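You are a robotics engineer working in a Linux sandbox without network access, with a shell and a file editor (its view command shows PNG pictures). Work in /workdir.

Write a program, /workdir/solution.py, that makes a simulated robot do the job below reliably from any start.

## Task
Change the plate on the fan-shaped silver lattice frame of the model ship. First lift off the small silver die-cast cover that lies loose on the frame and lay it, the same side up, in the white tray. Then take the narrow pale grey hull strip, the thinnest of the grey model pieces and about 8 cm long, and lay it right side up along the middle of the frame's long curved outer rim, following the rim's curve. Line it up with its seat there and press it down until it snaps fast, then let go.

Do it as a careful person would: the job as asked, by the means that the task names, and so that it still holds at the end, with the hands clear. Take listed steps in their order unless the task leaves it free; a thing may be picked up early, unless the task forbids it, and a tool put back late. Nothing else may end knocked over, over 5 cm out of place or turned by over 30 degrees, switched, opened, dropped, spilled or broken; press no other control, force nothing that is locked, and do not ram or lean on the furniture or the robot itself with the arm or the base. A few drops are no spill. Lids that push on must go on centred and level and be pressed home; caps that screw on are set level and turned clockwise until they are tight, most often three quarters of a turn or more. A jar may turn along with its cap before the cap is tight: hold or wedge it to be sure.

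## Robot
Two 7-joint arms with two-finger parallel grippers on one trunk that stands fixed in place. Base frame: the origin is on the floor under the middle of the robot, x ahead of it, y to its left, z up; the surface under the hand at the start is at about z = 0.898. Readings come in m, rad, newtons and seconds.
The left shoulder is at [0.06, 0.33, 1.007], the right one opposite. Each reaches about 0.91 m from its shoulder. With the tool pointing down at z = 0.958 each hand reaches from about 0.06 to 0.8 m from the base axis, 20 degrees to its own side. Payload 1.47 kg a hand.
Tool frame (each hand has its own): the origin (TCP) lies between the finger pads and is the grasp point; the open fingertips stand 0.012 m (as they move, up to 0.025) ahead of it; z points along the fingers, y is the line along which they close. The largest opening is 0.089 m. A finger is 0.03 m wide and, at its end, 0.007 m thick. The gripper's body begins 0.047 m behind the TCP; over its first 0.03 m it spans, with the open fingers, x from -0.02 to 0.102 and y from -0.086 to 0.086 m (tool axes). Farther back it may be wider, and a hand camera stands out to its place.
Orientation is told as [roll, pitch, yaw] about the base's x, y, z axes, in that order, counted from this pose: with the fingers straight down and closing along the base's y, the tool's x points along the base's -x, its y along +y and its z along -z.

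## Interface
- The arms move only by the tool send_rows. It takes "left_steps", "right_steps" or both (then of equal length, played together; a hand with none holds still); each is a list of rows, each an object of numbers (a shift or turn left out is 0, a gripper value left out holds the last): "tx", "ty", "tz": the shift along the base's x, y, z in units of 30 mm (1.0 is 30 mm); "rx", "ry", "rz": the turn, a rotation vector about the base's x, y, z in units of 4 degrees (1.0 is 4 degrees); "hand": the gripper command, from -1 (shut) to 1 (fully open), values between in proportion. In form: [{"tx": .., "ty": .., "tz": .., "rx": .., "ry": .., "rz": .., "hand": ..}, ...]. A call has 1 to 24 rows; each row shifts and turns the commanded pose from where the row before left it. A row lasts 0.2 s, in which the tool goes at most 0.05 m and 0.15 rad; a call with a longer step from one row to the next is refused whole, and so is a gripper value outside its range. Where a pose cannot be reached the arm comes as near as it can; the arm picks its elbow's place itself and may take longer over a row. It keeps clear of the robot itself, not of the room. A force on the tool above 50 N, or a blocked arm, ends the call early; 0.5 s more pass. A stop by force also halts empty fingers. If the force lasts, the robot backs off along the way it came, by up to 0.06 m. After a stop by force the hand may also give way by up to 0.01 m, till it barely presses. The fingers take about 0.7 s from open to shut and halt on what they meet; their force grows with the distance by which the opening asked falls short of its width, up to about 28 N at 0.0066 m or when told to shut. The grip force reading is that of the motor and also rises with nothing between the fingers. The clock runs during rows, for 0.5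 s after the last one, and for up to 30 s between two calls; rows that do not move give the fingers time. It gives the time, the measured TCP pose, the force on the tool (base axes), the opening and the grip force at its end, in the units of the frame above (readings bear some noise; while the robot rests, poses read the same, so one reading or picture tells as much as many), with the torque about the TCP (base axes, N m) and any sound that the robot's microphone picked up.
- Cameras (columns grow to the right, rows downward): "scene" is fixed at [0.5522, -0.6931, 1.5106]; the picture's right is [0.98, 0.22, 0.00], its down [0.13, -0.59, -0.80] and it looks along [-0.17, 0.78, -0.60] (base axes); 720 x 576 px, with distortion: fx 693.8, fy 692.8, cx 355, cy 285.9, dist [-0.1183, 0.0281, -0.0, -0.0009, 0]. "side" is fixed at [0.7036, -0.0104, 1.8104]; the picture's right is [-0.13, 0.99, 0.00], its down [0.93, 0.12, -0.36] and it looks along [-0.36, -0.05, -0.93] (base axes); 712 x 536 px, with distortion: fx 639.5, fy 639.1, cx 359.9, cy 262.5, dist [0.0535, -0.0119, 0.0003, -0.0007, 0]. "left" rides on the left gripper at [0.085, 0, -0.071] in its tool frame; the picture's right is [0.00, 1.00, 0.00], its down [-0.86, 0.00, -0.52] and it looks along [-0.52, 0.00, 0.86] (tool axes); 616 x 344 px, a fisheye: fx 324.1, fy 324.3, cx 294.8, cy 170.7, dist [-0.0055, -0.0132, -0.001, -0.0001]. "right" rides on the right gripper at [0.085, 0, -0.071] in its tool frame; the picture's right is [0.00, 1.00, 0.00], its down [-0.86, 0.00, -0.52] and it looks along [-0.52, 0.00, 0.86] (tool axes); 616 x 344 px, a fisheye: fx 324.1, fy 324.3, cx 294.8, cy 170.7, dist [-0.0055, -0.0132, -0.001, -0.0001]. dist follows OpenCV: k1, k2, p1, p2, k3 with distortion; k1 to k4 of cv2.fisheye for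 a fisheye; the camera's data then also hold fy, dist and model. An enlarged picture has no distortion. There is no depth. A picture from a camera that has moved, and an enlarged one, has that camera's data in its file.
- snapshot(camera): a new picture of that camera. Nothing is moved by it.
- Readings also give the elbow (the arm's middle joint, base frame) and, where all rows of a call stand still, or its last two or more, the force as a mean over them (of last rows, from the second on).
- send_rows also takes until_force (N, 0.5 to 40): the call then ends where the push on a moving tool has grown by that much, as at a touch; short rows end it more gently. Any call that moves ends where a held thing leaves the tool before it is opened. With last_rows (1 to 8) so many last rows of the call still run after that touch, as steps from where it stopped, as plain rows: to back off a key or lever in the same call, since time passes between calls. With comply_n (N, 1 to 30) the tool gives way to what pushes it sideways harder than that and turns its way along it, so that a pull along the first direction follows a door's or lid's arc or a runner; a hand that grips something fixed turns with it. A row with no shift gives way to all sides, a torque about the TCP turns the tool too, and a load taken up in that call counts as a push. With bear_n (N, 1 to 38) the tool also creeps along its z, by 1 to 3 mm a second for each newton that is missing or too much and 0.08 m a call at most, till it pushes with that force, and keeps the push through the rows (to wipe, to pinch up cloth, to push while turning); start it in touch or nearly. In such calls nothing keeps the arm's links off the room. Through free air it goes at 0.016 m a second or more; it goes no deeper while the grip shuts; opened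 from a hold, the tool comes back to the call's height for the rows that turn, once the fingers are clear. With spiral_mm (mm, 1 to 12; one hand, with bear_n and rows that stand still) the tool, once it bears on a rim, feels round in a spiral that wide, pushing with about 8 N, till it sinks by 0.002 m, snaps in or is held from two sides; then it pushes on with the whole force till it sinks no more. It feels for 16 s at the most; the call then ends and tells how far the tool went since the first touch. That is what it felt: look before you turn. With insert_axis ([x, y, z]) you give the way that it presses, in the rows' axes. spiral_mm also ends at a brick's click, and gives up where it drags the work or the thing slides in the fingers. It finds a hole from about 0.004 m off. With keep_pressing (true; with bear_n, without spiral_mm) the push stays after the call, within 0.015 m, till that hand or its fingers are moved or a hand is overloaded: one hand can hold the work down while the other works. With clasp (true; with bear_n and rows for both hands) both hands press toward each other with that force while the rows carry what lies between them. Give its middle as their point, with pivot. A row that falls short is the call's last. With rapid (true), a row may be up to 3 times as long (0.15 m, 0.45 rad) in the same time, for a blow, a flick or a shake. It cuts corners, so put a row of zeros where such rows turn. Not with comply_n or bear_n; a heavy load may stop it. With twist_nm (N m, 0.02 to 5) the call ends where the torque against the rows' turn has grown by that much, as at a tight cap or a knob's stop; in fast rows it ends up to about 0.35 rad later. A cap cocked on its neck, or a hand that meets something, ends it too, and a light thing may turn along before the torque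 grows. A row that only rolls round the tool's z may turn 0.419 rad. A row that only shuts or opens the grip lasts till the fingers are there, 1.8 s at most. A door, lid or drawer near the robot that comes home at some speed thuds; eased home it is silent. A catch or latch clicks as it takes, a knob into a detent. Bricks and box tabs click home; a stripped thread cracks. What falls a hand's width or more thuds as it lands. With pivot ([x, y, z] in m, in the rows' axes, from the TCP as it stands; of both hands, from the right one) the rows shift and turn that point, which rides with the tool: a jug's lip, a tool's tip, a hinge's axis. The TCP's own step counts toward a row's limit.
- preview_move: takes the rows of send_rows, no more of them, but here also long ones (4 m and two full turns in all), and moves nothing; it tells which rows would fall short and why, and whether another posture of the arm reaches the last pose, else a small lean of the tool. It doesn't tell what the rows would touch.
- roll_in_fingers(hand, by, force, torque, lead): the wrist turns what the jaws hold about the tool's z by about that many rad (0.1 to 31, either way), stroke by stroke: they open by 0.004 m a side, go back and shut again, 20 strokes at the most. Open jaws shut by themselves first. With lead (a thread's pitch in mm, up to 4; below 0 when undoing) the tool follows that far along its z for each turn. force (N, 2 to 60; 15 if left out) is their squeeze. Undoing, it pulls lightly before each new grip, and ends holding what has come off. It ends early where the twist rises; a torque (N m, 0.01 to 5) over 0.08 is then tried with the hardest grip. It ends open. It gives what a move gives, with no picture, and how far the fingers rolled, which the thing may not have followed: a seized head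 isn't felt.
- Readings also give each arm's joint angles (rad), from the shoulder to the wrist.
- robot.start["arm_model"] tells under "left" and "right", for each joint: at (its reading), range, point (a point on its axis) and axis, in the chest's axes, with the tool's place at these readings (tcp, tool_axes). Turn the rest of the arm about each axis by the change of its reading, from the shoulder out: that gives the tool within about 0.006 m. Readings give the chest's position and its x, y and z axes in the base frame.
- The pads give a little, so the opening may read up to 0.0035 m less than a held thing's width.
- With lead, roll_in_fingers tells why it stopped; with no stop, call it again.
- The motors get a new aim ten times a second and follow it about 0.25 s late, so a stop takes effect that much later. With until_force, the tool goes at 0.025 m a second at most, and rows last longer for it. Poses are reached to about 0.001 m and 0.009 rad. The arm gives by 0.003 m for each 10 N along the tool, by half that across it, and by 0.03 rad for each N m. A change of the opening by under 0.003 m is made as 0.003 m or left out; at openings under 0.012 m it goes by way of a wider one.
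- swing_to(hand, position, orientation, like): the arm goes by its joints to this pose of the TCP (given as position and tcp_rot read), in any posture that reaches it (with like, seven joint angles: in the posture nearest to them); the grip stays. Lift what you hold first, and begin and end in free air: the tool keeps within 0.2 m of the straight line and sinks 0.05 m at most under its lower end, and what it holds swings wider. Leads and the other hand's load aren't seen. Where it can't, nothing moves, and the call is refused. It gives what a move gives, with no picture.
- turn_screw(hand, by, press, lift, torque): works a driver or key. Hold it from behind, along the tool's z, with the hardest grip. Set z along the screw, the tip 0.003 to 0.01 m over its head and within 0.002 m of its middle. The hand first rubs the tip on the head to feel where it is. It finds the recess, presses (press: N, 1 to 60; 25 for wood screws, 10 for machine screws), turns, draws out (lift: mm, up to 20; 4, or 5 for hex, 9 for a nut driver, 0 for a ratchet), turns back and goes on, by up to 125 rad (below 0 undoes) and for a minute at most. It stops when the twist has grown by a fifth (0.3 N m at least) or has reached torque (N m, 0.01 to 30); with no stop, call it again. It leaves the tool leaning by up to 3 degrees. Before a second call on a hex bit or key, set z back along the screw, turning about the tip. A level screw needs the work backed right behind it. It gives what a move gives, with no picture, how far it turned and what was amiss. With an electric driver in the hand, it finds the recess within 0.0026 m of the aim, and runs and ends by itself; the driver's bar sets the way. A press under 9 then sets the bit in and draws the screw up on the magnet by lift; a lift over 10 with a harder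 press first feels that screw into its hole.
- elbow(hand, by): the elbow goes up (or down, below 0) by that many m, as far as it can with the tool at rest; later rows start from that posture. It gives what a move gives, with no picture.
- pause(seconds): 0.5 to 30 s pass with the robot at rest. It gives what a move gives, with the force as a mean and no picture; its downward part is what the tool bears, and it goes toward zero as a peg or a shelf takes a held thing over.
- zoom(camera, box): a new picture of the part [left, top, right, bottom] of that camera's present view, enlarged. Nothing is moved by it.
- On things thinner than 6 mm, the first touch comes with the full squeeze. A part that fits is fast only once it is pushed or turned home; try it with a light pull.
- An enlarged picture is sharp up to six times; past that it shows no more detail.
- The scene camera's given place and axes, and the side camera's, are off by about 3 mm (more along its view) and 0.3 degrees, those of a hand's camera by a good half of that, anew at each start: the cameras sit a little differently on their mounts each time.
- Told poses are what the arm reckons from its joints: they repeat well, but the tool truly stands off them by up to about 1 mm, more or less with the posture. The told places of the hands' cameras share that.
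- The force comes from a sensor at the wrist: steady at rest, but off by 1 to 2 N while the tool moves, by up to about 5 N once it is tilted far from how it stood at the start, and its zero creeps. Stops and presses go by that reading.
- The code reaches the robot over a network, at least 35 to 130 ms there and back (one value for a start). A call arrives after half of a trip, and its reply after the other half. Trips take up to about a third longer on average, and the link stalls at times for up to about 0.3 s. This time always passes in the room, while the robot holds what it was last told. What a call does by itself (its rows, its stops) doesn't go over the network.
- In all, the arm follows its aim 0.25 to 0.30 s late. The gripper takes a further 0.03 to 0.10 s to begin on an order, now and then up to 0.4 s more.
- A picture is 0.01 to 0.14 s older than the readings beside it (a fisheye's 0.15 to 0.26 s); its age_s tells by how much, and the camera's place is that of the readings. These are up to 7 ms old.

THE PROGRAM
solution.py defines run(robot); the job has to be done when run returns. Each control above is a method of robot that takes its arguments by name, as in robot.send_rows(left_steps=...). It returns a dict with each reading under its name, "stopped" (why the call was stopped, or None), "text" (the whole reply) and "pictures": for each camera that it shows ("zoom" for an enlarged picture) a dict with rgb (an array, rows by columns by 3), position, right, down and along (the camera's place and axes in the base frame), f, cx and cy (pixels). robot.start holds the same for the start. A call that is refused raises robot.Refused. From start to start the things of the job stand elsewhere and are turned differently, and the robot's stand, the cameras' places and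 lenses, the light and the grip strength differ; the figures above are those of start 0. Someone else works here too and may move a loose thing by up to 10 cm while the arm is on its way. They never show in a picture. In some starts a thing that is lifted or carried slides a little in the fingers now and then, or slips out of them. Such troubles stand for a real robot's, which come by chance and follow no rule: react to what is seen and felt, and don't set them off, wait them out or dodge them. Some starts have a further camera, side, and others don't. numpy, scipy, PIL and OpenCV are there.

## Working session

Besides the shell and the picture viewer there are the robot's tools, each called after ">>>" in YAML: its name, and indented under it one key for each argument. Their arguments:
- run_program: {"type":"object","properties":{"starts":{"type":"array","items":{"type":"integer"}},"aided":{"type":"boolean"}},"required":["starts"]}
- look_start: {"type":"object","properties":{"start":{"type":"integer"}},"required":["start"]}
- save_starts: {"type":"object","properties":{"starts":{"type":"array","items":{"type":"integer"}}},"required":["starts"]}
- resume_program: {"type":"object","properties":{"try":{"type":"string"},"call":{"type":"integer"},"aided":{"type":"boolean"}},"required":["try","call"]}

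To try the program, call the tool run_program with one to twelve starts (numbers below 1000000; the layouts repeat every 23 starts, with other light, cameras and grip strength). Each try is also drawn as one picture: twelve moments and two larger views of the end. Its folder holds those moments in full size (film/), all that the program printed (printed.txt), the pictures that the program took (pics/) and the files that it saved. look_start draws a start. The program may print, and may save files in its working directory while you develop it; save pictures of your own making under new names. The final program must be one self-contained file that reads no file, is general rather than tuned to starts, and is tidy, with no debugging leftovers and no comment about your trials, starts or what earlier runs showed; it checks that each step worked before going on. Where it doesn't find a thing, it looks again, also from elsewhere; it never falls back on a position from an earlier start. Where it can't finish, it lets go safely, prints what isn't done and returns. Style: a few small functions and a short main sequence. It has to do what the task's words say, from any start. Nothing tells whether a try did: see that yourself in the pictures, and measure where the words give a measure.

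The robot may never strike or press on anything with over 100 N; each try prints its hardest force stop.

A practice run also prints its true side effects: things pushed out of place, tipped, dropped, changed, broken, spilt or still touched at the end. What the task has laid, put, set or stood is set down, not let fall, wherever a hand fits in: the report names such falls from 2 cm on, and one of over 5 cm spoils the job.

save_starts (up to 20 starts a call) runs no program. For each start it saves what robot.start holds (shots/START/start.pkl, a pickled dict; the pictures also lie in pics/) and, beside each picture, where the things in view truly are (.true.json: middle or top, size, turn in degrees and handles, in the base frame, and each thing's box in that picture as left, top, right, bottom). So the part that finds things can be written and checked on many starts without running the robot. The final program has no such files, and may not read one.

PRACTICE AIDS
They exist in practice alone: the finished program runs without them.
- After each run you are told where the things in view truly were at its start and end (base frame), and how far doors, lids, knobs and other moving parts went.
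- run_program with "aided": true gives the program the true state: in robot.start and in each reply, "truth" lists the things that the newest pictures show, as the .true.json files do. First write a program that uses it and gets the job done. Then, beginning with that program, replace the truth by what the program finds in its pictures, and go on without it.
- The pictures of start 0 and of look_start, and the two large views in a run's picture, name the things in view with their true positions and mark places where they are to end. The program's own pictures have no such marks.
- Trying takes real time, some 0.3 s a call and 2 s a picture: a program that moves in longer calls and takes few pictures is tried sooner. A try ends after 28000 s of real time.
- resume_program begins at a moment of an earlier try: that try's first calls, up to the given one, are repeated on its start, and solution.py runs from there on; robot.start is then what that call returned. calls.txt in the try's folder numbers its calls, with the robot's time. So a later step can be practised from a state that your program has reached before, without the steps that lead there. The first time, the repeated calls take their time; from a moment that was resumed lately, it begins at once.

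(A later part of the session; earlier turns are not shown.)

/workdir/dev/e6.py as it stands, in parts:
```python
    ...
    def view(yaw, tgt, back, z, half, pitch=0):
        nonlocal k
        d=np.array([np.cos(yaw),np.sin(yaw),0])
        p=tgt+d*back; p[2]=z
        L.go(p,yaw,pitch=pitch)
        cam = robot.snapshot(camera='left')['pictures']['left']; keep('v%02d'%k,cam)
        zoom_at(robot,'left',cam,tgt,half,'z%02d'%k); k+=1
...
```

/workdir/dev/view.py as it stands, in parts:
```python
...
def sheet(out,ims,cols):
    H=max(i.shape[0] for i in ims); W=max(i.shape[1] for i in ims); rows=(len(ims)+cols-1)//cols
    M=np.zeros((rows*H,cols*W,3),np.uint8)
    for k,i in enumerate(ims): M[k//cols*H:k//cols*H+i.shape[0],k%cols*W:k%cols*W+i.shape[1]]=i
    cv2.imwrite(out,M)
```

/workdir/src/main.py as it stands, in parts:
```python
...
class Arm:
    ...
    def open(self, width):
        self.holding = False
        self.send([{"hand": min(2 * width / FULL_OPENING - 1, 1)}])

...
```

```bash
cd /workdir; cat dev/rounds.py; cat dev/tail.py; cat dev/view.py; wc runs/085_start95/log.txt runs/085_start79/log.txt; ls runs/085_start95 | head
```

```text
import re,sys
for run in sys.argv[1:]:
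    T='';out=[];t0=None
    for l in open(f'/workdir/runs/{run}/log.txt'):
        m=re.match(r'\s*TRUE narrow hull strip \(\[(.*?)\], (.*?), (.*?)\)',l)
        if m: p=eval(m[1]); T='(%d,%d,%d|%d,%s)'%(p[0]*1000,p[1]*1000,p[2]*1000-898,float(m[2]),m[3]); continue
        m=re.match(r'\s*(\d+) +([\d.]+) ([LR]) (\S+) .*p=(\[.*?\]) rot=(\[.*?\]).* op=([\d.]+) g=(\d+)(.*)',l)
        if not m:
            if 'Not done' in l: out.append(l.strip())
            continue
        n,op,g,rest=int(m[1]),float(m[7]),int(m[8]),m[9]; rot=eval(m[6]); p=eval(m[5])
        if 'open' in m[4] and 4<op<12 and (g>=4 or p[2]<940): out.append('\n%d %s%s %s z%.0f op%.1f%s'%(n,m[3],'P' if abs(rot[1])>30 else '',T,p[2]-923,op,'' if g>=4 else ' EMPTY')); t0=float(m[2])
        elif 'open' in m[4] and t0: out.append('%.0fs'%(float(m[2])-t0)); t0=None
        if 'left the tool' in rest: out.append('LOST')
        elif 'STOP' in rest and 'touch_down' not in m[4]: out.append('STOP@%d'%n)
        if 'heard' in rest: out.append(re.search(r"'heard': '(.*?)'",rest)[1])
        if 'drag' in m[4]: out.append('drag')
        if abs(p[2]-929)<1.5 and op>14 and op<26 and 'follow' in m[4] and abs(rot[1])<2: out.append('brush')
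    print(run,' '.join(out),'\nend',T)


# ======================================================== dev logging
import sys as _sys
def _fmt(p):
    return 'None' if p is None else '(%.1f %.1f %.1f | %.2f %.2f %.2f)' % (*(p[:3,3]*1000), *Rotation.from_matrix(p[:3,:3]).as_euler('xyz',degrees=True))
_N=[0]; _SEEN={}
class _Spy:
    def __init__(s, r): s.r=r; s.start=r.start; s.Refused=r.Refused; s.tr(r.start)
    def tr(s, r):
        for t in r.get('truth', []):
            if t['name'] in ('narrow hull strip','die-cast hull cover','metal ship frame','parts tray'):
                v=(t.get('centre',t.get('top')),t.get('yaw'),t.get('tilt'))
                if t['name']=='parts tray': v=(v[0][:2],v[1])
                if _SEEN.get(t['name'])!=v: _SEEN[t['name']]=v; print('      TRUE',t['name'],v)
    def __getattr__(s, name):
        def call(**kw):
            r=getattr(s.r,name)(**kw); _N[0]+=1
            who=[f.f_code.co_name for f in (_sys._getframe(i) for i in range(1,4))]
            if name=='send_rows':
                side='left' if 'left_steps' in kw else 'right'
                o={k:v for k,v in kw.items() if not k.endswith('_steps')}
                print('%3d %5.1f %s %s n=%d %s p=%s rot=%s F=%s op=%.1f g=%.0f %s %s'%(_N[0],r['clock'],side[0].upper(),'<'.join(who[1:]),len(kw[side+'_steps']),o or '',
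                    np.round(np.array(r[side+'_position'])*1000,1).tolist(),np.round(np.degrees(r[side+'_tcp_rot']),1).tolist(),r[side+'_contact_force'],r[side+'_opening']*1000,r[side+'_grip_force'],
                    ('STOP '+r['stopped'].split('): ')[-1][:(14 if 'changed by as much' in r['stopped'] else 120)]) if r['stopped'] else '',{k:v for k,v in r.items() if 'heard' in k or 'went' in k or 'short' in k} or ''))
                i=r['text'].find('out of reach')
                if i>=0: print('      SHORT',r['text'][i:i+150].replace('\n',' '),r[side+'_joint angles'])
            else: print('%3d %s %s'%(_N[0],name,kw if name!='swing_to' else kw['hand']))
            s.tr(r)
            return r
        return call
_fit,_cand,_run=fit,candidates,run
def fit(picture, shape, guess, *a, **k):
    r=_fit(picture, shape, guess, *a, **k)
    if _sys._getframe(1).f_code.co_name not in ('<genexpr>','<listcomp>'): print('      fit',shape.name,_fmt(guess),'->',_fmt(r[0]),'%.2f'%r[1])
    return r
def candidates(picture, shape, *a, **k):
    r=list(_cand(picture, shape, *a, **k)); q=sorted(r,key=lambda p:-p[1])
    Z=bool(k)
    if q and (Z or q[0][1]>0.4): print('      find'+('Z' if Z else '')+('g' if picture.get('grey',np.zeros(1)).dtype==np.float32 else ''),'UPT' if shape is UPTURNED else shape.name,_fmt(q[0][0]),' '.join('%.2f'%s for p,s in q[:2]))
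    return r
_find_cover,_bm=find_cover,best_matches
def best_matches(grid,shape,match):
    r=_bm(grid,shape,match); _SEEN['bm']=r; return r
def find_cover(*a):
    r=_find_cover(*a); print('      find_cover',_fmt(r),['%.2f@%.0f,%.0f'%(s,*(p[:2,3]*1000)) for p,s in _SEEN['bm'][:3]]); return r
_lone=lone_lines
def lone_lines(picture):
    r=list(_lone(picture))
    if r: print('      lone',np.round(picture['position'],2).tolist(),[_fmt(q) for q in r])
    return r
def run(robot):
    import io, contextlib, traceback
    buf=io.StringIO()
    try:
        with contextlib.redirect_stdout(buf): _run(_Spy(robot))
    finally:
        open('log.txt','w').write(buf.getvalue())
        for l in buf.getvalue().splitlines():
            if l.startswith('Not done'): print(l)
        print('slips',buf.getvalue().count('left the tool'),'short',buf.getvalue().count('SHORT'))
import json,sys,glob,os
exec(open('/workdir/src/main.py').read())
def load(p):
    c=json.load(open(p.replace('.png','.json')))
    for k in ['position','right','down','along','dist']:
        if k in c: c[k]=np.array(c[k])
    c['rgb']=cv2.imread(p)[...,::-1].copy(); return c
def fmt(p):
    return 'None' if p is None else '(%.2f %.2f %.2f | %.2f %.2f %.2f)' % (*(p[:3,3]*1000), *Rotation.from_matrix(p[:3,:3]).as_euler('xyz',degrees=True))
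def draw(pic,*pairs,scale=1):
    im=cv2.resize(pic['rgb'][...,::-1].copy(),None,fx=scale,fy=scale,interpolation=cv2.INTER_CUBIC)
    for shape,pose in pairs:
        if pose is None: continue
        P=shape.points@pose[:3,:3].T+pose[:3,3]; N=shape.normals@pose[:3,:3].T
        pixel=np.linalg.norm(pose[:3,3]-pic['position'])/pic['f']; fin=max(1e-3,2.5*pixel)
        off,clear,seen=edge_offsets(pic,P,N,fin,0.7*pixel)
        for (u,v),o,c in zip(project(pic,P),off,clear):
            if abs(u)<5000 and abs(v)<5000: cv2.circle(im,(int(((u+.5)*scale-.5)*16),int(((v+.5)*scale-.5)*16)),16,(0,255,0) if c and abs(o)<0.3*fin else (0,0,255),-1,cv2.LINE_AA,4)
    return im
def sheet(out,ims,cols):
    H=max(i.shape[0] for i in ims); W=max(i.shape[1] for i in ims); rows=(len(ims)+cols-1)//cols
    M=np.zeros((rows*H,cols*W,3),np.uint8)
    for k,i in enumerate(ims): M[k//cols*H:k//cols*H+i.shape[0],k%cols*W:k%cols*W+i.shape[1]]=i
    cv2.imwrite(out,M)
  2144  22446 146497 runs/085_start95/log.txt
  1726  18755 119039 runs/085_start79/log.txt
  3870  41201 265536 total
calls.txt
film
film.png
log.txt
pics
printed.txt
solution.py
```

```bash
cd /workdir; grep -n "" runs/085_start79/log.txt | awk -F: '$1>0' | sed -n '/^[0-9]*:140 /,/^[0-9]*:230 /p' | cut -c1-230 | head -190
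```

```text
302:140 204.1 L send<open n=1  p=[414.3, 199.4, 922.7] rot=[0.0, 0.0, 88.2] F=[-0.3, 0.3, 0.7] op=9.6 g=19  
303:      TRUE narrow hull strip ([0.415, 0.196, 0.899], -93.0, 1)
304:141 205.7 L send<follow n=5  p=[414.8, 199.0, 941.5] rot=[-0.1, 0.1, 88.2] F=[-0.4, 0.0, 0.3] op=9.6 g=19  
305:      TRUE narrow hull strip ([0.415, 0.196, 0.918], -93.0, 1)
306:142 209.1 L send<follow n=13  p=[483.6, -48.2, 940.9] rot=[0.3, -0.2, 90.3] F=[-0.5, -0.5, 0.1] op=6.5 g=0 STOP the held thing left the tool; the commanded pose is now the measured one 
307:      TRUE narrow hull strip ([0.475, -0.053, 0.91], -91.0, 154)
308:143 210.1 L send<open n=1  p=[483.7, -47.9, 940.9] rot=[0.3, -0.2, 90.3] F=[-0.3, -0.1, 0.2] op=15.1 g=0  
309:      TRUE narrow hull strip ([0.473, -0.054, 0.908], -90.0, 177)
310:144 211.5 L send<follow n=4  p=[483.8, -47.8, 956.0] rot=[0.3, -0.2, 90.3] F=[-0.3, 0.0, 0.0] op=15.1 g=0  
311:      TRUE narrow hull strip ([0.473, -0.054, 0.908], -90.0, 178)
312:145 212.3 L send<follow n=1  p=[483.7, -47.9, 982.6] rot=[0.3, -0.3, 90.3] F=[-0.4, 0.0, -0.4] op=15.1 g=0  
313:146 213.8 L send<open n=1  p=[483.9, -48.0, 982.8] rot=[0.3, -0.2, 90.3] F=[-0.3, -0.1, 0.4] op=88.8 g=0  
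314:147 214.7 L send<follow n=1  p=[483.7, -48.2, 1019.0] rot=[0.0, 0.1, 90.3] F=[-0.1, 0.0, 0.4] op=88.8 g=0  
315:148 snapshot {'camera': 'scene'}
316:149 snapshot {'camera': 'right'}
317:150 snapshot {'camera': 'left'}
318:151 snapshot {'camera': 'side'}
319:      find strip (404.2 -138.3 901.3 | 0.00 -0.01 59.29) 0.70 0.60
320:      findg strip (481.1 -57.4 901.3 | 0.02 0.01 178.30) 0.90 0.57
321:      find strip (421.4 -158.0 901.6 | 0.00 0.00 -120.67) 0.71 0.66
322:      findg strip (469.8 -54.6 903.4 | -0.08 0.03 178.04) 0.59 0.29
323:      find strip (423.0 62.5 900.1 | 0.00 -0.04 -60.56) 0.53 0.45
324:      findg strip (473.2 -54.0 906.7 | -0.03 -0.00 177.60) 0.71 0.46
325:      find strip (375.7 -127.9 901.1 | 0.00 -0.01 58.89) 0.66 0.64
326:      findg strip (376.3 -127.7 901.1 | 0.00 -0.01 59.26) 0.78 0.74
327:152 zoom {'camera': 'scene', 'box': [220, 329, 312, 375]}
328:      findZ strip (450.0 -102.6 901.2 | 2.90 -12.66 71.45) 0.51 0.47
329:      findZ UPT (452.5 -49.8 900.3 | 1.44 -15.94 89.44) 0.51 0.41
330:      findZg strip (481.1 -56.2 901.0 | 0.08 6.51 178.48) 0.74 0.42
331:      findZg UPT (480.7 -53.1 900.2 | 0.45 6.76 -179.49) 0.94 0.40
332:      find frame (530.3 -48.7 904.0 | 0.12 -0.24 0.57) 0.80 0.57
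333:      find frame (513.8 -53.1 905.4 | 0.01 0.02 0.11) 0.84 0.57
334:      find frame (520.0 -49.9 907.5 | 0.05 -0.04 0.24) 0.75 0.53
335:153 223.0 L send<open n=1  p=[483.5, -48.2, 1018.2] rot=[0.1, 0.0, 90.3] F=[-0.5, -0.2, 0.3] op=24.4 g=0  
336:154 224.0 L send<follow n=2  p=[480.3, -53.1, 956.2] rot=[0.1, 0.0, 90.3] F=[-0.3, 0.1, 0.4] op=24.4 g=0  
337:155 snapshot {'camera': 'left'}
338:156 zoom {'camera': 'left', 'box': [164, 119, 424, 249]}
339:      findZ strip (472.3 -52.7 906.2 | -2.10 -0.68 177.67) 0.55 0.54
340:      findZ UPT (472.5 -49.7 907.5 | -0.50 0.27 179.69) 0.75 0.57
341:      findZg strip (472.3 -52.5 906.0 | -3.18 -1.09 177.56) 0.73 0.29
342:      findZg UPT (472.5 -49.8 907.6 | -0.52 0.14 179.68) 0.93 0.26
343:      fit frame (513.8 -53.1 905.4 | 0.00 0.00 0.11) -> (519.7 -50.2 908.4 | -0.05 -0.10 0.24) 0.68
344:157 225.8 L send<open n=1  p=[480.2, -53.0, 956.0] rot=[0.1, 0.0, 90.3] F=[-0.2, -0.2, 0.3] op=18.4 g=0  
345:158 226.8 L send<follow n=2  p=[474.6, -51.3, 942.8] rot=[-0.3, -0.3, 89.8] F=[-0.2, 0.0, 0.3] op=18.4 g=0  
346:159 229.7 L send<touch_down n=11 {'until_force': 2.5} p=[475.3, -51.4, 932.3] rot=[-0.3, -0.3, 89.8] F=[-0.3, -0.2, 0.6] op=18.4 g=0  
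347:160 230.5 L send<pick_strip n=1  p=[475.2, -51.4, 932.3] rot=[-0.3, -0.3, 89.8] F=[-0.1, -0.2, 0.7] op=18.4 g=0  
348:161 231.8 L send<open n=1  p=[474.9, -50.9, 932.9] rot=[-0.5, -0.1, 89.9] F=[-0.1, 0.4, 4.1] op=6.7 g=22  
349:      TRUE narrow hull strip ([0.474, -0.053, 0.909], -87.0, 176)
350:162 232.9 L send<open n=1  p=[474.9, -50.8, 932.2] rot=[-0.4, -0.2, 89.8] F=[-0.3, 0.8, 1.4] op=16.1 g=0  
351:      TRUE narrow hull strip ([0.474, -0.053, 0.908], -84.0, 177)
352:163 234.3 L send<follow n=4  p=[474.6, -51.1, 946.9] rot=[-0.5, -0.1, 89.9] F=[-0.3, 0.2, 0.2] op=16.1 g=0  
353:      TRUE narrow hull strip ([0.474, -0.053, 0.908], -84.0, 178)
354:164 235.9 L send<follow n=1  p=[474.8, -51.3, 981.5] rot=[-0.5, -0.1, 89.9] F=[-0.3, -0.2, 0.2] op=16.1 g=0  
355:165 238.1 L send<open n=1  p=[474.4, -51.1, 983.4] rot=[-0.5, -0.1, 89.9] F=[-0.1, 0.1, 0.0] op=88.3 g=0  
356:166 238.9 L send<follow n=1  p=[475.0, -50.6, 1016.7] rot=[0.3, -0.3, 89.9] F=[-0.4, 0.0, -0.5] op=88.3 g=0  
357:167 snapshot {'camera': 'scene'}
358:168 snapshot {'camera': 'right'}
359:169 snapshot {'camera': 'left'}
360:170 snapshot {'camera': 'side'}
361:      find strip (400.7 -139.8 901.2 | -0.00 0.02 -120.58) 0.65 0.62
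362:      findg strip (482.0 -56.3 901.3 | 0.02 0.02 -176.26) 0.91 0.60
363:      find strip (471.1 -52.2 903.5 | -0.06 0.05 -177.25) 0.71 0.60
364:      findg strip (474.4 -43.1 902.6 | 0.02 -0.04 3.36) 0.55 0.17
365:      find strip (424.4 63.9 899.5 | -0.00 -0.05 -60.68) 0.51 0.47
366:      findg strip (474.3 -52.5 907.8 | -0.05 0.01 -175.80) 0.67 0.45
367:      find strip (369.8 -124.4 901.1 | -0.00 -0.01 58.86) 0.66 0.65
368:      findg strip (371.5 -128.3 901.0 | 0.01 0.01 -121.35) 0.71 0.68
369:171 zoom {'camera': 'scene', 'box': [220, 330, 313, 376]}
370:      findZ strip (468.8 -107.4 901.3 | 3.52 -11.29 70.75) 0.48 0.46
371:      findZ UPT (452.5 -49.7 900.5 | 6.08 -15.30 85.05) 0.47 0.46
372:      findZg strip (482.0 -55.4 901.0 | 0.79 6.83 -174.42) 0.74 0.47
373:      findZg UPT (481.1 -52.1 900.3 | 0.44 6.98 -172.92) 0.91 0.47
374:      find frame (530.5 -48.7 904.1 | 0.11 -0.26 0.57) 0.79 0.57
375:      find frame (513.9 -53.1 905.4 | 0.02 0.03 0.14) 0.84 0.55
376:      find frame (520.0 -49.7 907.2 | 0.07 -0.02 0.24) 0.75 0.54
377:172 245.6 L send<open n=1  p=[475.0, -50.8, 1017.5] rot=[0.3, -0.2, 89.9] F=[-0.2, -0.1, -0.1] op=24.4 g=0  
378:173 246.6 L send<follow n=2  p=[481.3, -52.4, 956.0] rot=[0.0, 0.2, 97.0] F=[0.0, -0.1, 0.2] op=24.4 g=0  
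379:174 snapshot {'camera': 'left'}
380:175 zoom {'camera': 'left', 'box': [167, 120, 427, 250]}
381:      findZ strip (519.9 -85.2 896.7 | 0.59 17.46 -5.16) 0.51 0.49
382:      findZ UPT (473.6 -48.5 908.0 | -0.50 0.01 -173.74) 0.72 0.53
383:      findZg strip (473.8 -51.6 907.1 | -1.87 -0.95 -175.72) 0.69 0.17
384:      findZg UPT (473.6 -48.7 908.2 | -0.51 -0.08 -173.75) 0.91 0.27
385:      fit frame (513.9 -53.1 905.4 | 0.00 0.00 0.14) -> (520.5 -49.7 908.6 | -0.02 -0.14 0.25) 0.67
386:176 248.6 L send<open n=1  p=[481.4, -52.2, 956.0] rot=[0.0, 0.2, 97.0] F=[-0.2, -0.2, 0.0] op=0.0 g=20  
387:177 249.6 L send<follow n=2  p=[479.7, -48.5, 943.2] rot=[0.0, 0.2, 96.5] F=[-0.2, -0.2, 0.1] op=0.0 g=20  
388:178 252.7 L send<touch_down n=24 {'until_force': 2.5} p=[480.0, -48.4, 933.6] rot=[0.0, 0.2, 96.5] F=[0.1, -0.1, 0.8] op=0.0 g=20 STOP the force on t 
389:      TRUE narrow hull strip ([0.473, -0.053, 0.908], -86.0, 176)
390:179 254.0 L send<touch_down n=21 {'until_force': 2.5} p=[480.1, -48.3, 933.7] rot=[0.0, 0.2, 96.5] F=[-0.2, 0.2, 1.1] op=0.0 g=20 STOP the force on t 
391:      TRUE narrow hull strip ([0.473, -0.052, 0.908], -88.0, 176)
392:180 257.6 L send<drag n=15 {'bear_n': 6} p=[496.8, -47.5, 931.2] rot=[0.1, 0.3, 96.4] F=[-3.6, -0.1, 5.7] op=0.0 g=20  {'heard': 'thud'}
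393:      TRUE metal ship frame ([0.437, -0.05, 0.903], -91.0, 0)
394:181 258.6 L send<follow n=2  p=[498.4, -46.0, 994.2] rot=[0.0, 0.2, 96.5] F=[0.2, -0.2, -0.3] op=0.0 g=20  
395:182 259.4 L send<follow n=1  p=[497.9, -46.2, 998.4] rot=[0.0, 0.2, 96.5] F=[0.2, 0.1, 0.1] op=0.0 g=20  
396:183 snapshot {'camera': 'scene'}
397:184 snapshot {'camera': 'right'}
398:185 snapshot {'camera': 'left'}
399:186 snapshot {'camera': 'side'}
400:      find strip (409.9 -89.7 901.1 | 0.00 -0.03 73.90) 0.65 0.62
401:      findg strip (410.2 -89.5 901.0 | -0.00 -0.02 73.99) 0.62 0.59
402:      find strip (384.2 -130.6 901.5 | -0.00 0.00 -121.21) 0.71 0.71
403:      find strip (403.2 -45.7 897.2 | 0.01 -0.05 -91.36) 0.46 0.45
404:      findg strip (387.6 36.5 900.9 | 0.00 -0.04 -61.02) 0.48 0.45
405:      find strip (417.3 -149.7 901.1 | -0.00 0.01 -121.94) 0.70 0.64
406:      findg strip (463.6 78.2 901.1 | -0.00 0.01 118.56) 0.73 0.71
407:187 zoom {'camera': 'side', 'box': [358, 282, 426, 316]}
408:      findZ strip (443.7 63.4 900.9 | 0.38 -28.91 -61.55) 0.49 0.47
409:      findZ UPT (454.7 69.8 900.1 | -2.11 -29.24 -58.49) 0.51 0.48
410:      findZg strip (434.5 58.2 900.9 | 0.81 -30.55 -61.84) 0.44 0.40
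411:      findZg UPT (444.0 63.8 900.1 | -1.74 -31.70 -58.70) 0.44 0.37
412:188 zoom {'camera': 'side', 'box': [229, 286, 297, 320]}
413:      findZ strip (404.4 -137.8 900.9 | 2.15 -29.30 57.35) 0.45 0.43
414:      findZ UPT (395.0 -132.4 900.1 | -0.21 -28.62 60.20) 0.55 0.48
415:      findZg strip (405.7 -91.1 901.3 | 0.09 0.44 -106.10) 0.43 0.43
416:      findZg UPT (401.1 -89.8 900.5 | 0.02 -0.19 -104.37) 0.47 0.47
417:189 zoom {'camera': 'side', 'box': [225, 297, 293, 331]}
418:      findZ strip (419.0 -149.4 900.9 | -0.32 32.53 -121.22) 0.47 0.40
419:      findZ UPT (415.2 -147.4 900.1 | -1.34 32.47 -120.85) 0.53 0.41
420:      findZg strip (419.1 -149.4 901.0 | -0.44 33.54 -121.42) 0.51 0.42
421:      findZg UPT (415.3 -147.4 900.1 | -0.74 33.58 -120.47) 0.56 0.45
422:      find frame (539.6 -49.0 904.2 | 0.10 -0.27 0.00) 0.74 0.55
423:      find frame (523.1 -53.4 905.3 | -0.00 -0.01 -0.44) 0.86 0.58
424:      find frame (529.5 -50.2 907.2 | 0.09 -0.04 -0.37) 0.63 0.49
425:190 268.5 L send<open n=1  p=[497.9, -46.3, 998.4] rot=[0.0, 0.2, 96.5] F=[-0.1, -0.1, 0.1] op=24.0 g=0  
426:191 270.6 L send<follow n=7  p=[415.5, -146.9, 955.8] rot=[-0.1, -0.2, 149.6] F=[0.1, 0.1, 0.2] op=24.0 g=0  
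427:192 snapshot {'camera': 'left'}
428:193 zoom {'camera': 'left', 'box': [167, 121, 427, 251]}
429:      findZ strip (436.4 -93.6 900.4 | 5.13 14.62 78.36) 0.52 0.42
430:      findZ UPT (437.2 -93.2 899.4 | 5.19 14.19 79.61) 0.52 0.40
431:      findZg strip (437.0 -93.8 900.4 | 6.14 14.54 79.37) 0.38 0.14
432:      findZg UPT (436.1 -95.5 898.7 | -1.88 -11.17 -103.45) 0.39 0.16
433:194 272.3 L send<follow n=1  p=[414.7, -146.7, 967.6] rot=[0.0, -0.2, 149.4] F=[-0.3, 0.0, -0.1] op=24.0 g=0  
434:195 273.3 L send<follow n=2  p=[415.7, -147.7, 1008.0] rot=[0.0, -0.2, 149.4] F=[-0.2, -0.1, 0.2] op=24.0 g=0  
435:196 snapshot {'camera': 'left'}
436:197 zoom {'camera': 'left', 'box': [195, 87, 397, 189]}
437:      findZ strip (423.3 -90.4 900.3 | 5.14 18.16 77.79) 0.39 0.39
438:      findZ UPT (398.8 -136.8 896.6 | 2.73 -1.45 -119.45) 0.41 0.39
439:      findZg strip (430.7 -95.2 899.1 | 3.52 -21.33 -108.54) 0.38 0.12
440:      findZg UPT (444.8 -98.9 898.5 | -1.79 -21.21 -103.53) 0.37 0.36
441:198 275.4 L send<open n=1  p=[415.7, -147.8, 1008.1] rot=[0.0, -0.2, 149.4] F=[-0.1, -0.2, 0.5] op=32.9 g=0  
442:199 276.6 L send<follow n=3  p=[415.7, -147.6, 1023.1] rot=[0.0, -0.2, 149.4] F=[-0.5, -0.2, -0.1] op=32.9 g=0  
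443:200 278.1 L send<open n=1  p=[415.8, -147.6, 1023.5] rot=[0.0, -0.2, 149.4] F=[-0.1, -0.2, 0.2] op=88.8 g=0  
444:201 279.0 L send<follow n=1  p=[415.9, -147.7, 1018.1] rot=[0.2, 0.3, 149.4] F=[0.1, -0.1, 0.1] op=88.8 g=0  
445:202 snapshot {'camera': 'scene'}
446:203 snapshot {'camera': 'right'}
447:204 snapshot {'camera': 'left'}
448:205 snapshot {'camera': 'side'}
449:      find strip (403.6 -132.5 901.1 | 0.00 -0.03 58.80) 0.66 0.62
450:      findg strip (384.6 -120.9 901.0 | 0.00 -0.04 58.00) 0.55 0.51
451:      find strip (497.6 -162.9 901.3 | -0.04 -0.01 155.06) 0.73 0.70
452:      find strip (404.0 -43.0 898.6 | 0.01 -0.06 -91.36) 0.50 0.49
453:      findg strip (408.6 -43.8 899.3 | -0.00 -0.05 -91.49) 0.47 0.39
454:      find strip (523.6 -48.8 901.1 | -0.00 0.01 178.85) 0.64 0.63
455:      findg strip (476.6 -50.5 901.1 | -0.00 -0.00 -91.50) 0.67 0.63
456:206 zoom {'camera': 'side', 'box': [290, 305, 358, 339]}
457:      findZ strip (458.5 -104.8 901.3 | 0.12 -0.44 73.54) 0.56 0.42
458:      findZ UPT (455.1 -103.9 900.4 | -0.28 -0.90 75.42) 0.56 0.40
459:      findZg strip (453.1 -103.3 901.3 | -1.05 0.30 73.59) 0.49 0.45
460:      findZg UPT (446.2 -101.4 900.5 | -0.38 -0.39 75.29) 0.52 0.45
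461:207 zoom {'camera': 'side', 'box': [282, 267, 349, 301]}
462:      findZ strip (397.9 -8.5 900.6 | 1.97 -25.71 -77.63) 0.44 0.41
463:      findZ UPT (401.6 -5.3 899.9 | 1.70 33.94 105.97) 0.57 0.41
464:      findZg strip (416.1 -48.4 901.2 | 2.41 -0.21 -91.44) 0.46 0.39
465:      findZg UPT (421.6 -47.8 900.6 | 0.62 -0.07 90.39) 0.45 0.35
466:208 zoom {'camera': 'scene', 'box': [240, 272, 326, 315]}
467:      findZ strip (391.3 -127.7 901.3 | -0.99 10.69 -122.07) 0.50 0.47
468:      findZ UPT (386.7 -122.8 900.4 | 0.22 -10.76 60.14) 0.46 0.45
469:      findZg strip (386.2 -124.8 901.3 | -0.90 11.44 -121.96) 0.52 0.46
470:      findZg UPT (382.3 -123.4 900.6 | -2.98 11.35 -123.25) 0.52 0.44
471:209 zoom {'camera': 'right', 'box': [446, 181, 525, 220]}
472:      findZ strip (501.2 -159.3 900.2 | -2.83 -26.31 156.35) 0.50 0.44
473:      findZ UPT (467.3 -172.2 900.1 | 1.57 7.10 62.04) 0.46 0.45
474:      findZg strip (546.8 -191.0 901.3 | 0.65 0.33 -15.96) 0.13
475:      findZg UPT (543.8 -189.4 900.7 | -2.34 1.75 165.73) 0.13
476:210 zoom {'camera': 'side', 'box': [291, 331, 360, 365]}
477:      findZ strip (498.2 -49.2 901.3 | 0.11 -0.49 -91.22) 0.38 0.27
478:      findZ UPT (488.9 -49.1 900.4 | -0.33 -0.01 -89.50) 0.38 0.33
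479:      findZg strip (523.5 -60.1 901.0 | 0.29 12.25 176.13) 0.36 0.33
480:      findZg UPT (526.9 -35.4 900.8 | 0.31 3.34 5.16) 0.33 0.32
481:211 zoom {'camera': 'scene', 'box': [248, 314, 339, 360]}
482:      findZ strip (405.6 -48.7 901.1 | 6.56 -14.98 82.91) 0.55 0.54
483:      findZ UPT (427.2 -52.2 900.4 | -6.08 14.94 -95.24) 0.51 0.49
484:      findZg strip (425.7 -48.7 901.3 | 6.85 -15.29 82.61) 0.54 0.53
485:      findZg UPT (429.4 -49.3 900.5 | 5.21 -15.31 85.57) 0.53 0.49
486:      find strip (384.6 -121.2 901.2 | 0.00 -0.03 58.24) 0.64 0.63
487:      findg strip (384.6 -120.9 901.0 | 0.00 -0.04 58.00) 0.55 0.52
488:      find strip (497.6 -162.9 901.3 | -0.04 -0.01 155.06) 0.73 0.70
489:      find strip (418.7 -39.9 897.8 | -0.01 0.07 88.55) 0.51 0.46
490:      findg strip (408.6 -43.8 899.3 | -0.00 -0.05 -91.49) 0.47 0.41
491:      find strip (406.1 45.2 901.1 | 0.00 0.01 118.36) 0.66 0.56
```

View /workdir/runs/085_start79/film.png

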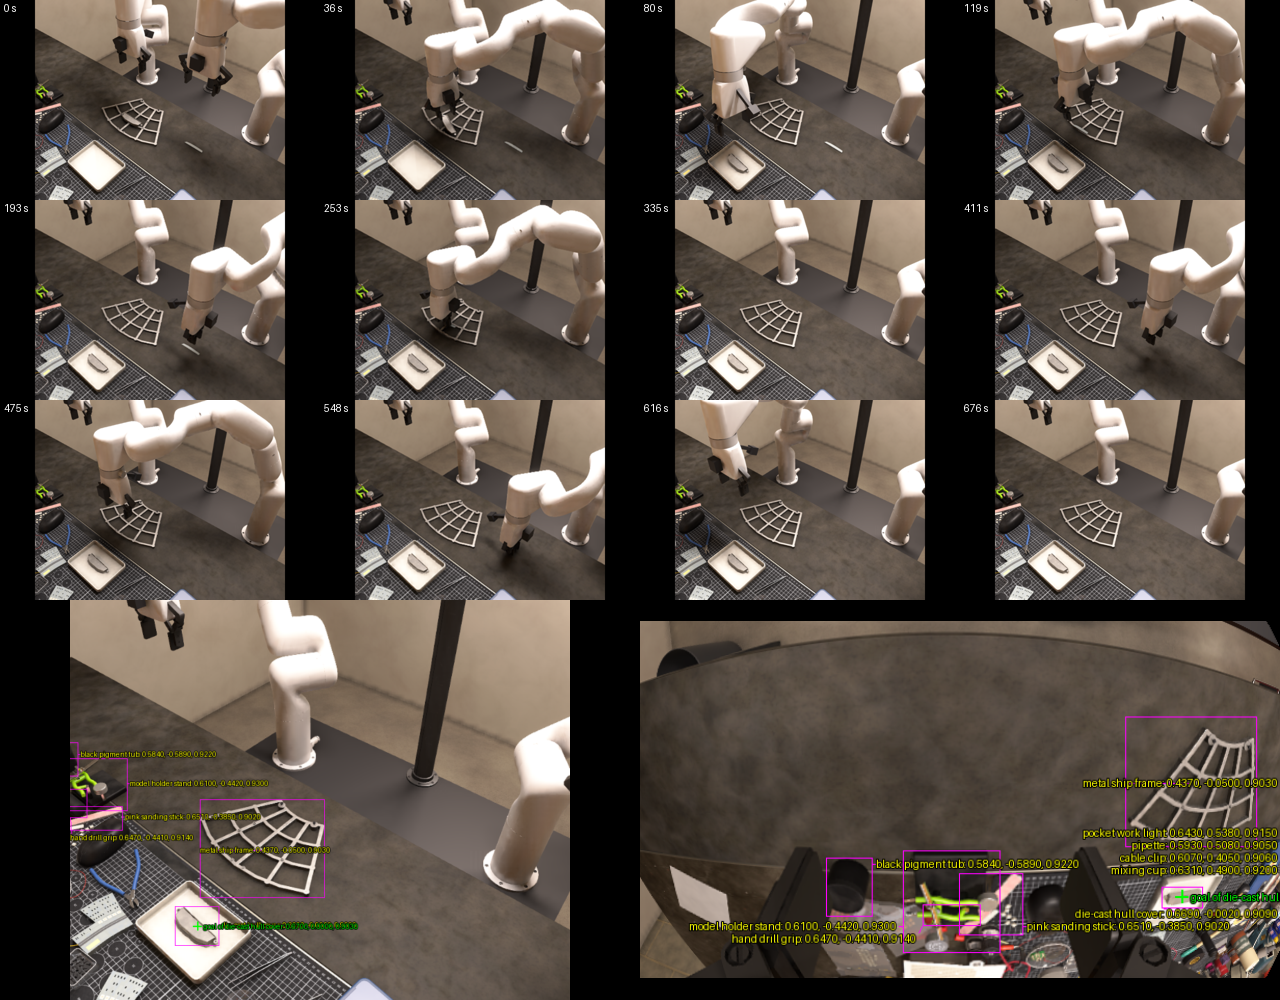

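```bash
cd /workdir; ls runs/085_start79/pics | grep -E "^(15[56]|17[45]|18[3-6])_" ; python3 - <<'E'
exec(open('dev/view.py').read())
ims=[]
for n in ['155_left','156_zoom','174_left','175_zoom','185_left','186_side']:
    g=glob.glob(f'runs/085_start79/pics/{n}*.png')
    if g: ims.append(cv2.resize(cv2.imread(g[0]),(700,390)))
sheet('/tmp/a.png',ims,2)
E
grep -E "TRUE narrow" runs/085_start79/log.txt | tail -3; cat runs/085_start79/printed.txt | tail -30
```

```text
156_left.json
156_left.png
174_side.json
174_side.png
175_zoom.json
175_zoom.png
      TRUE narrow hull strip ([0.474, -0.053, 0.908], -84.0, 178)
      TRUE narrow hull strip ([0.473, -0.053, 0.908], -86.0, 176)
      TRUE narrow hull strip ([0.473, -0.052, 0.908], -88.0, 176)
Not done: snapping the strip onto the rim (the strip is nowhere to be seen).
slips 3 short 0
```

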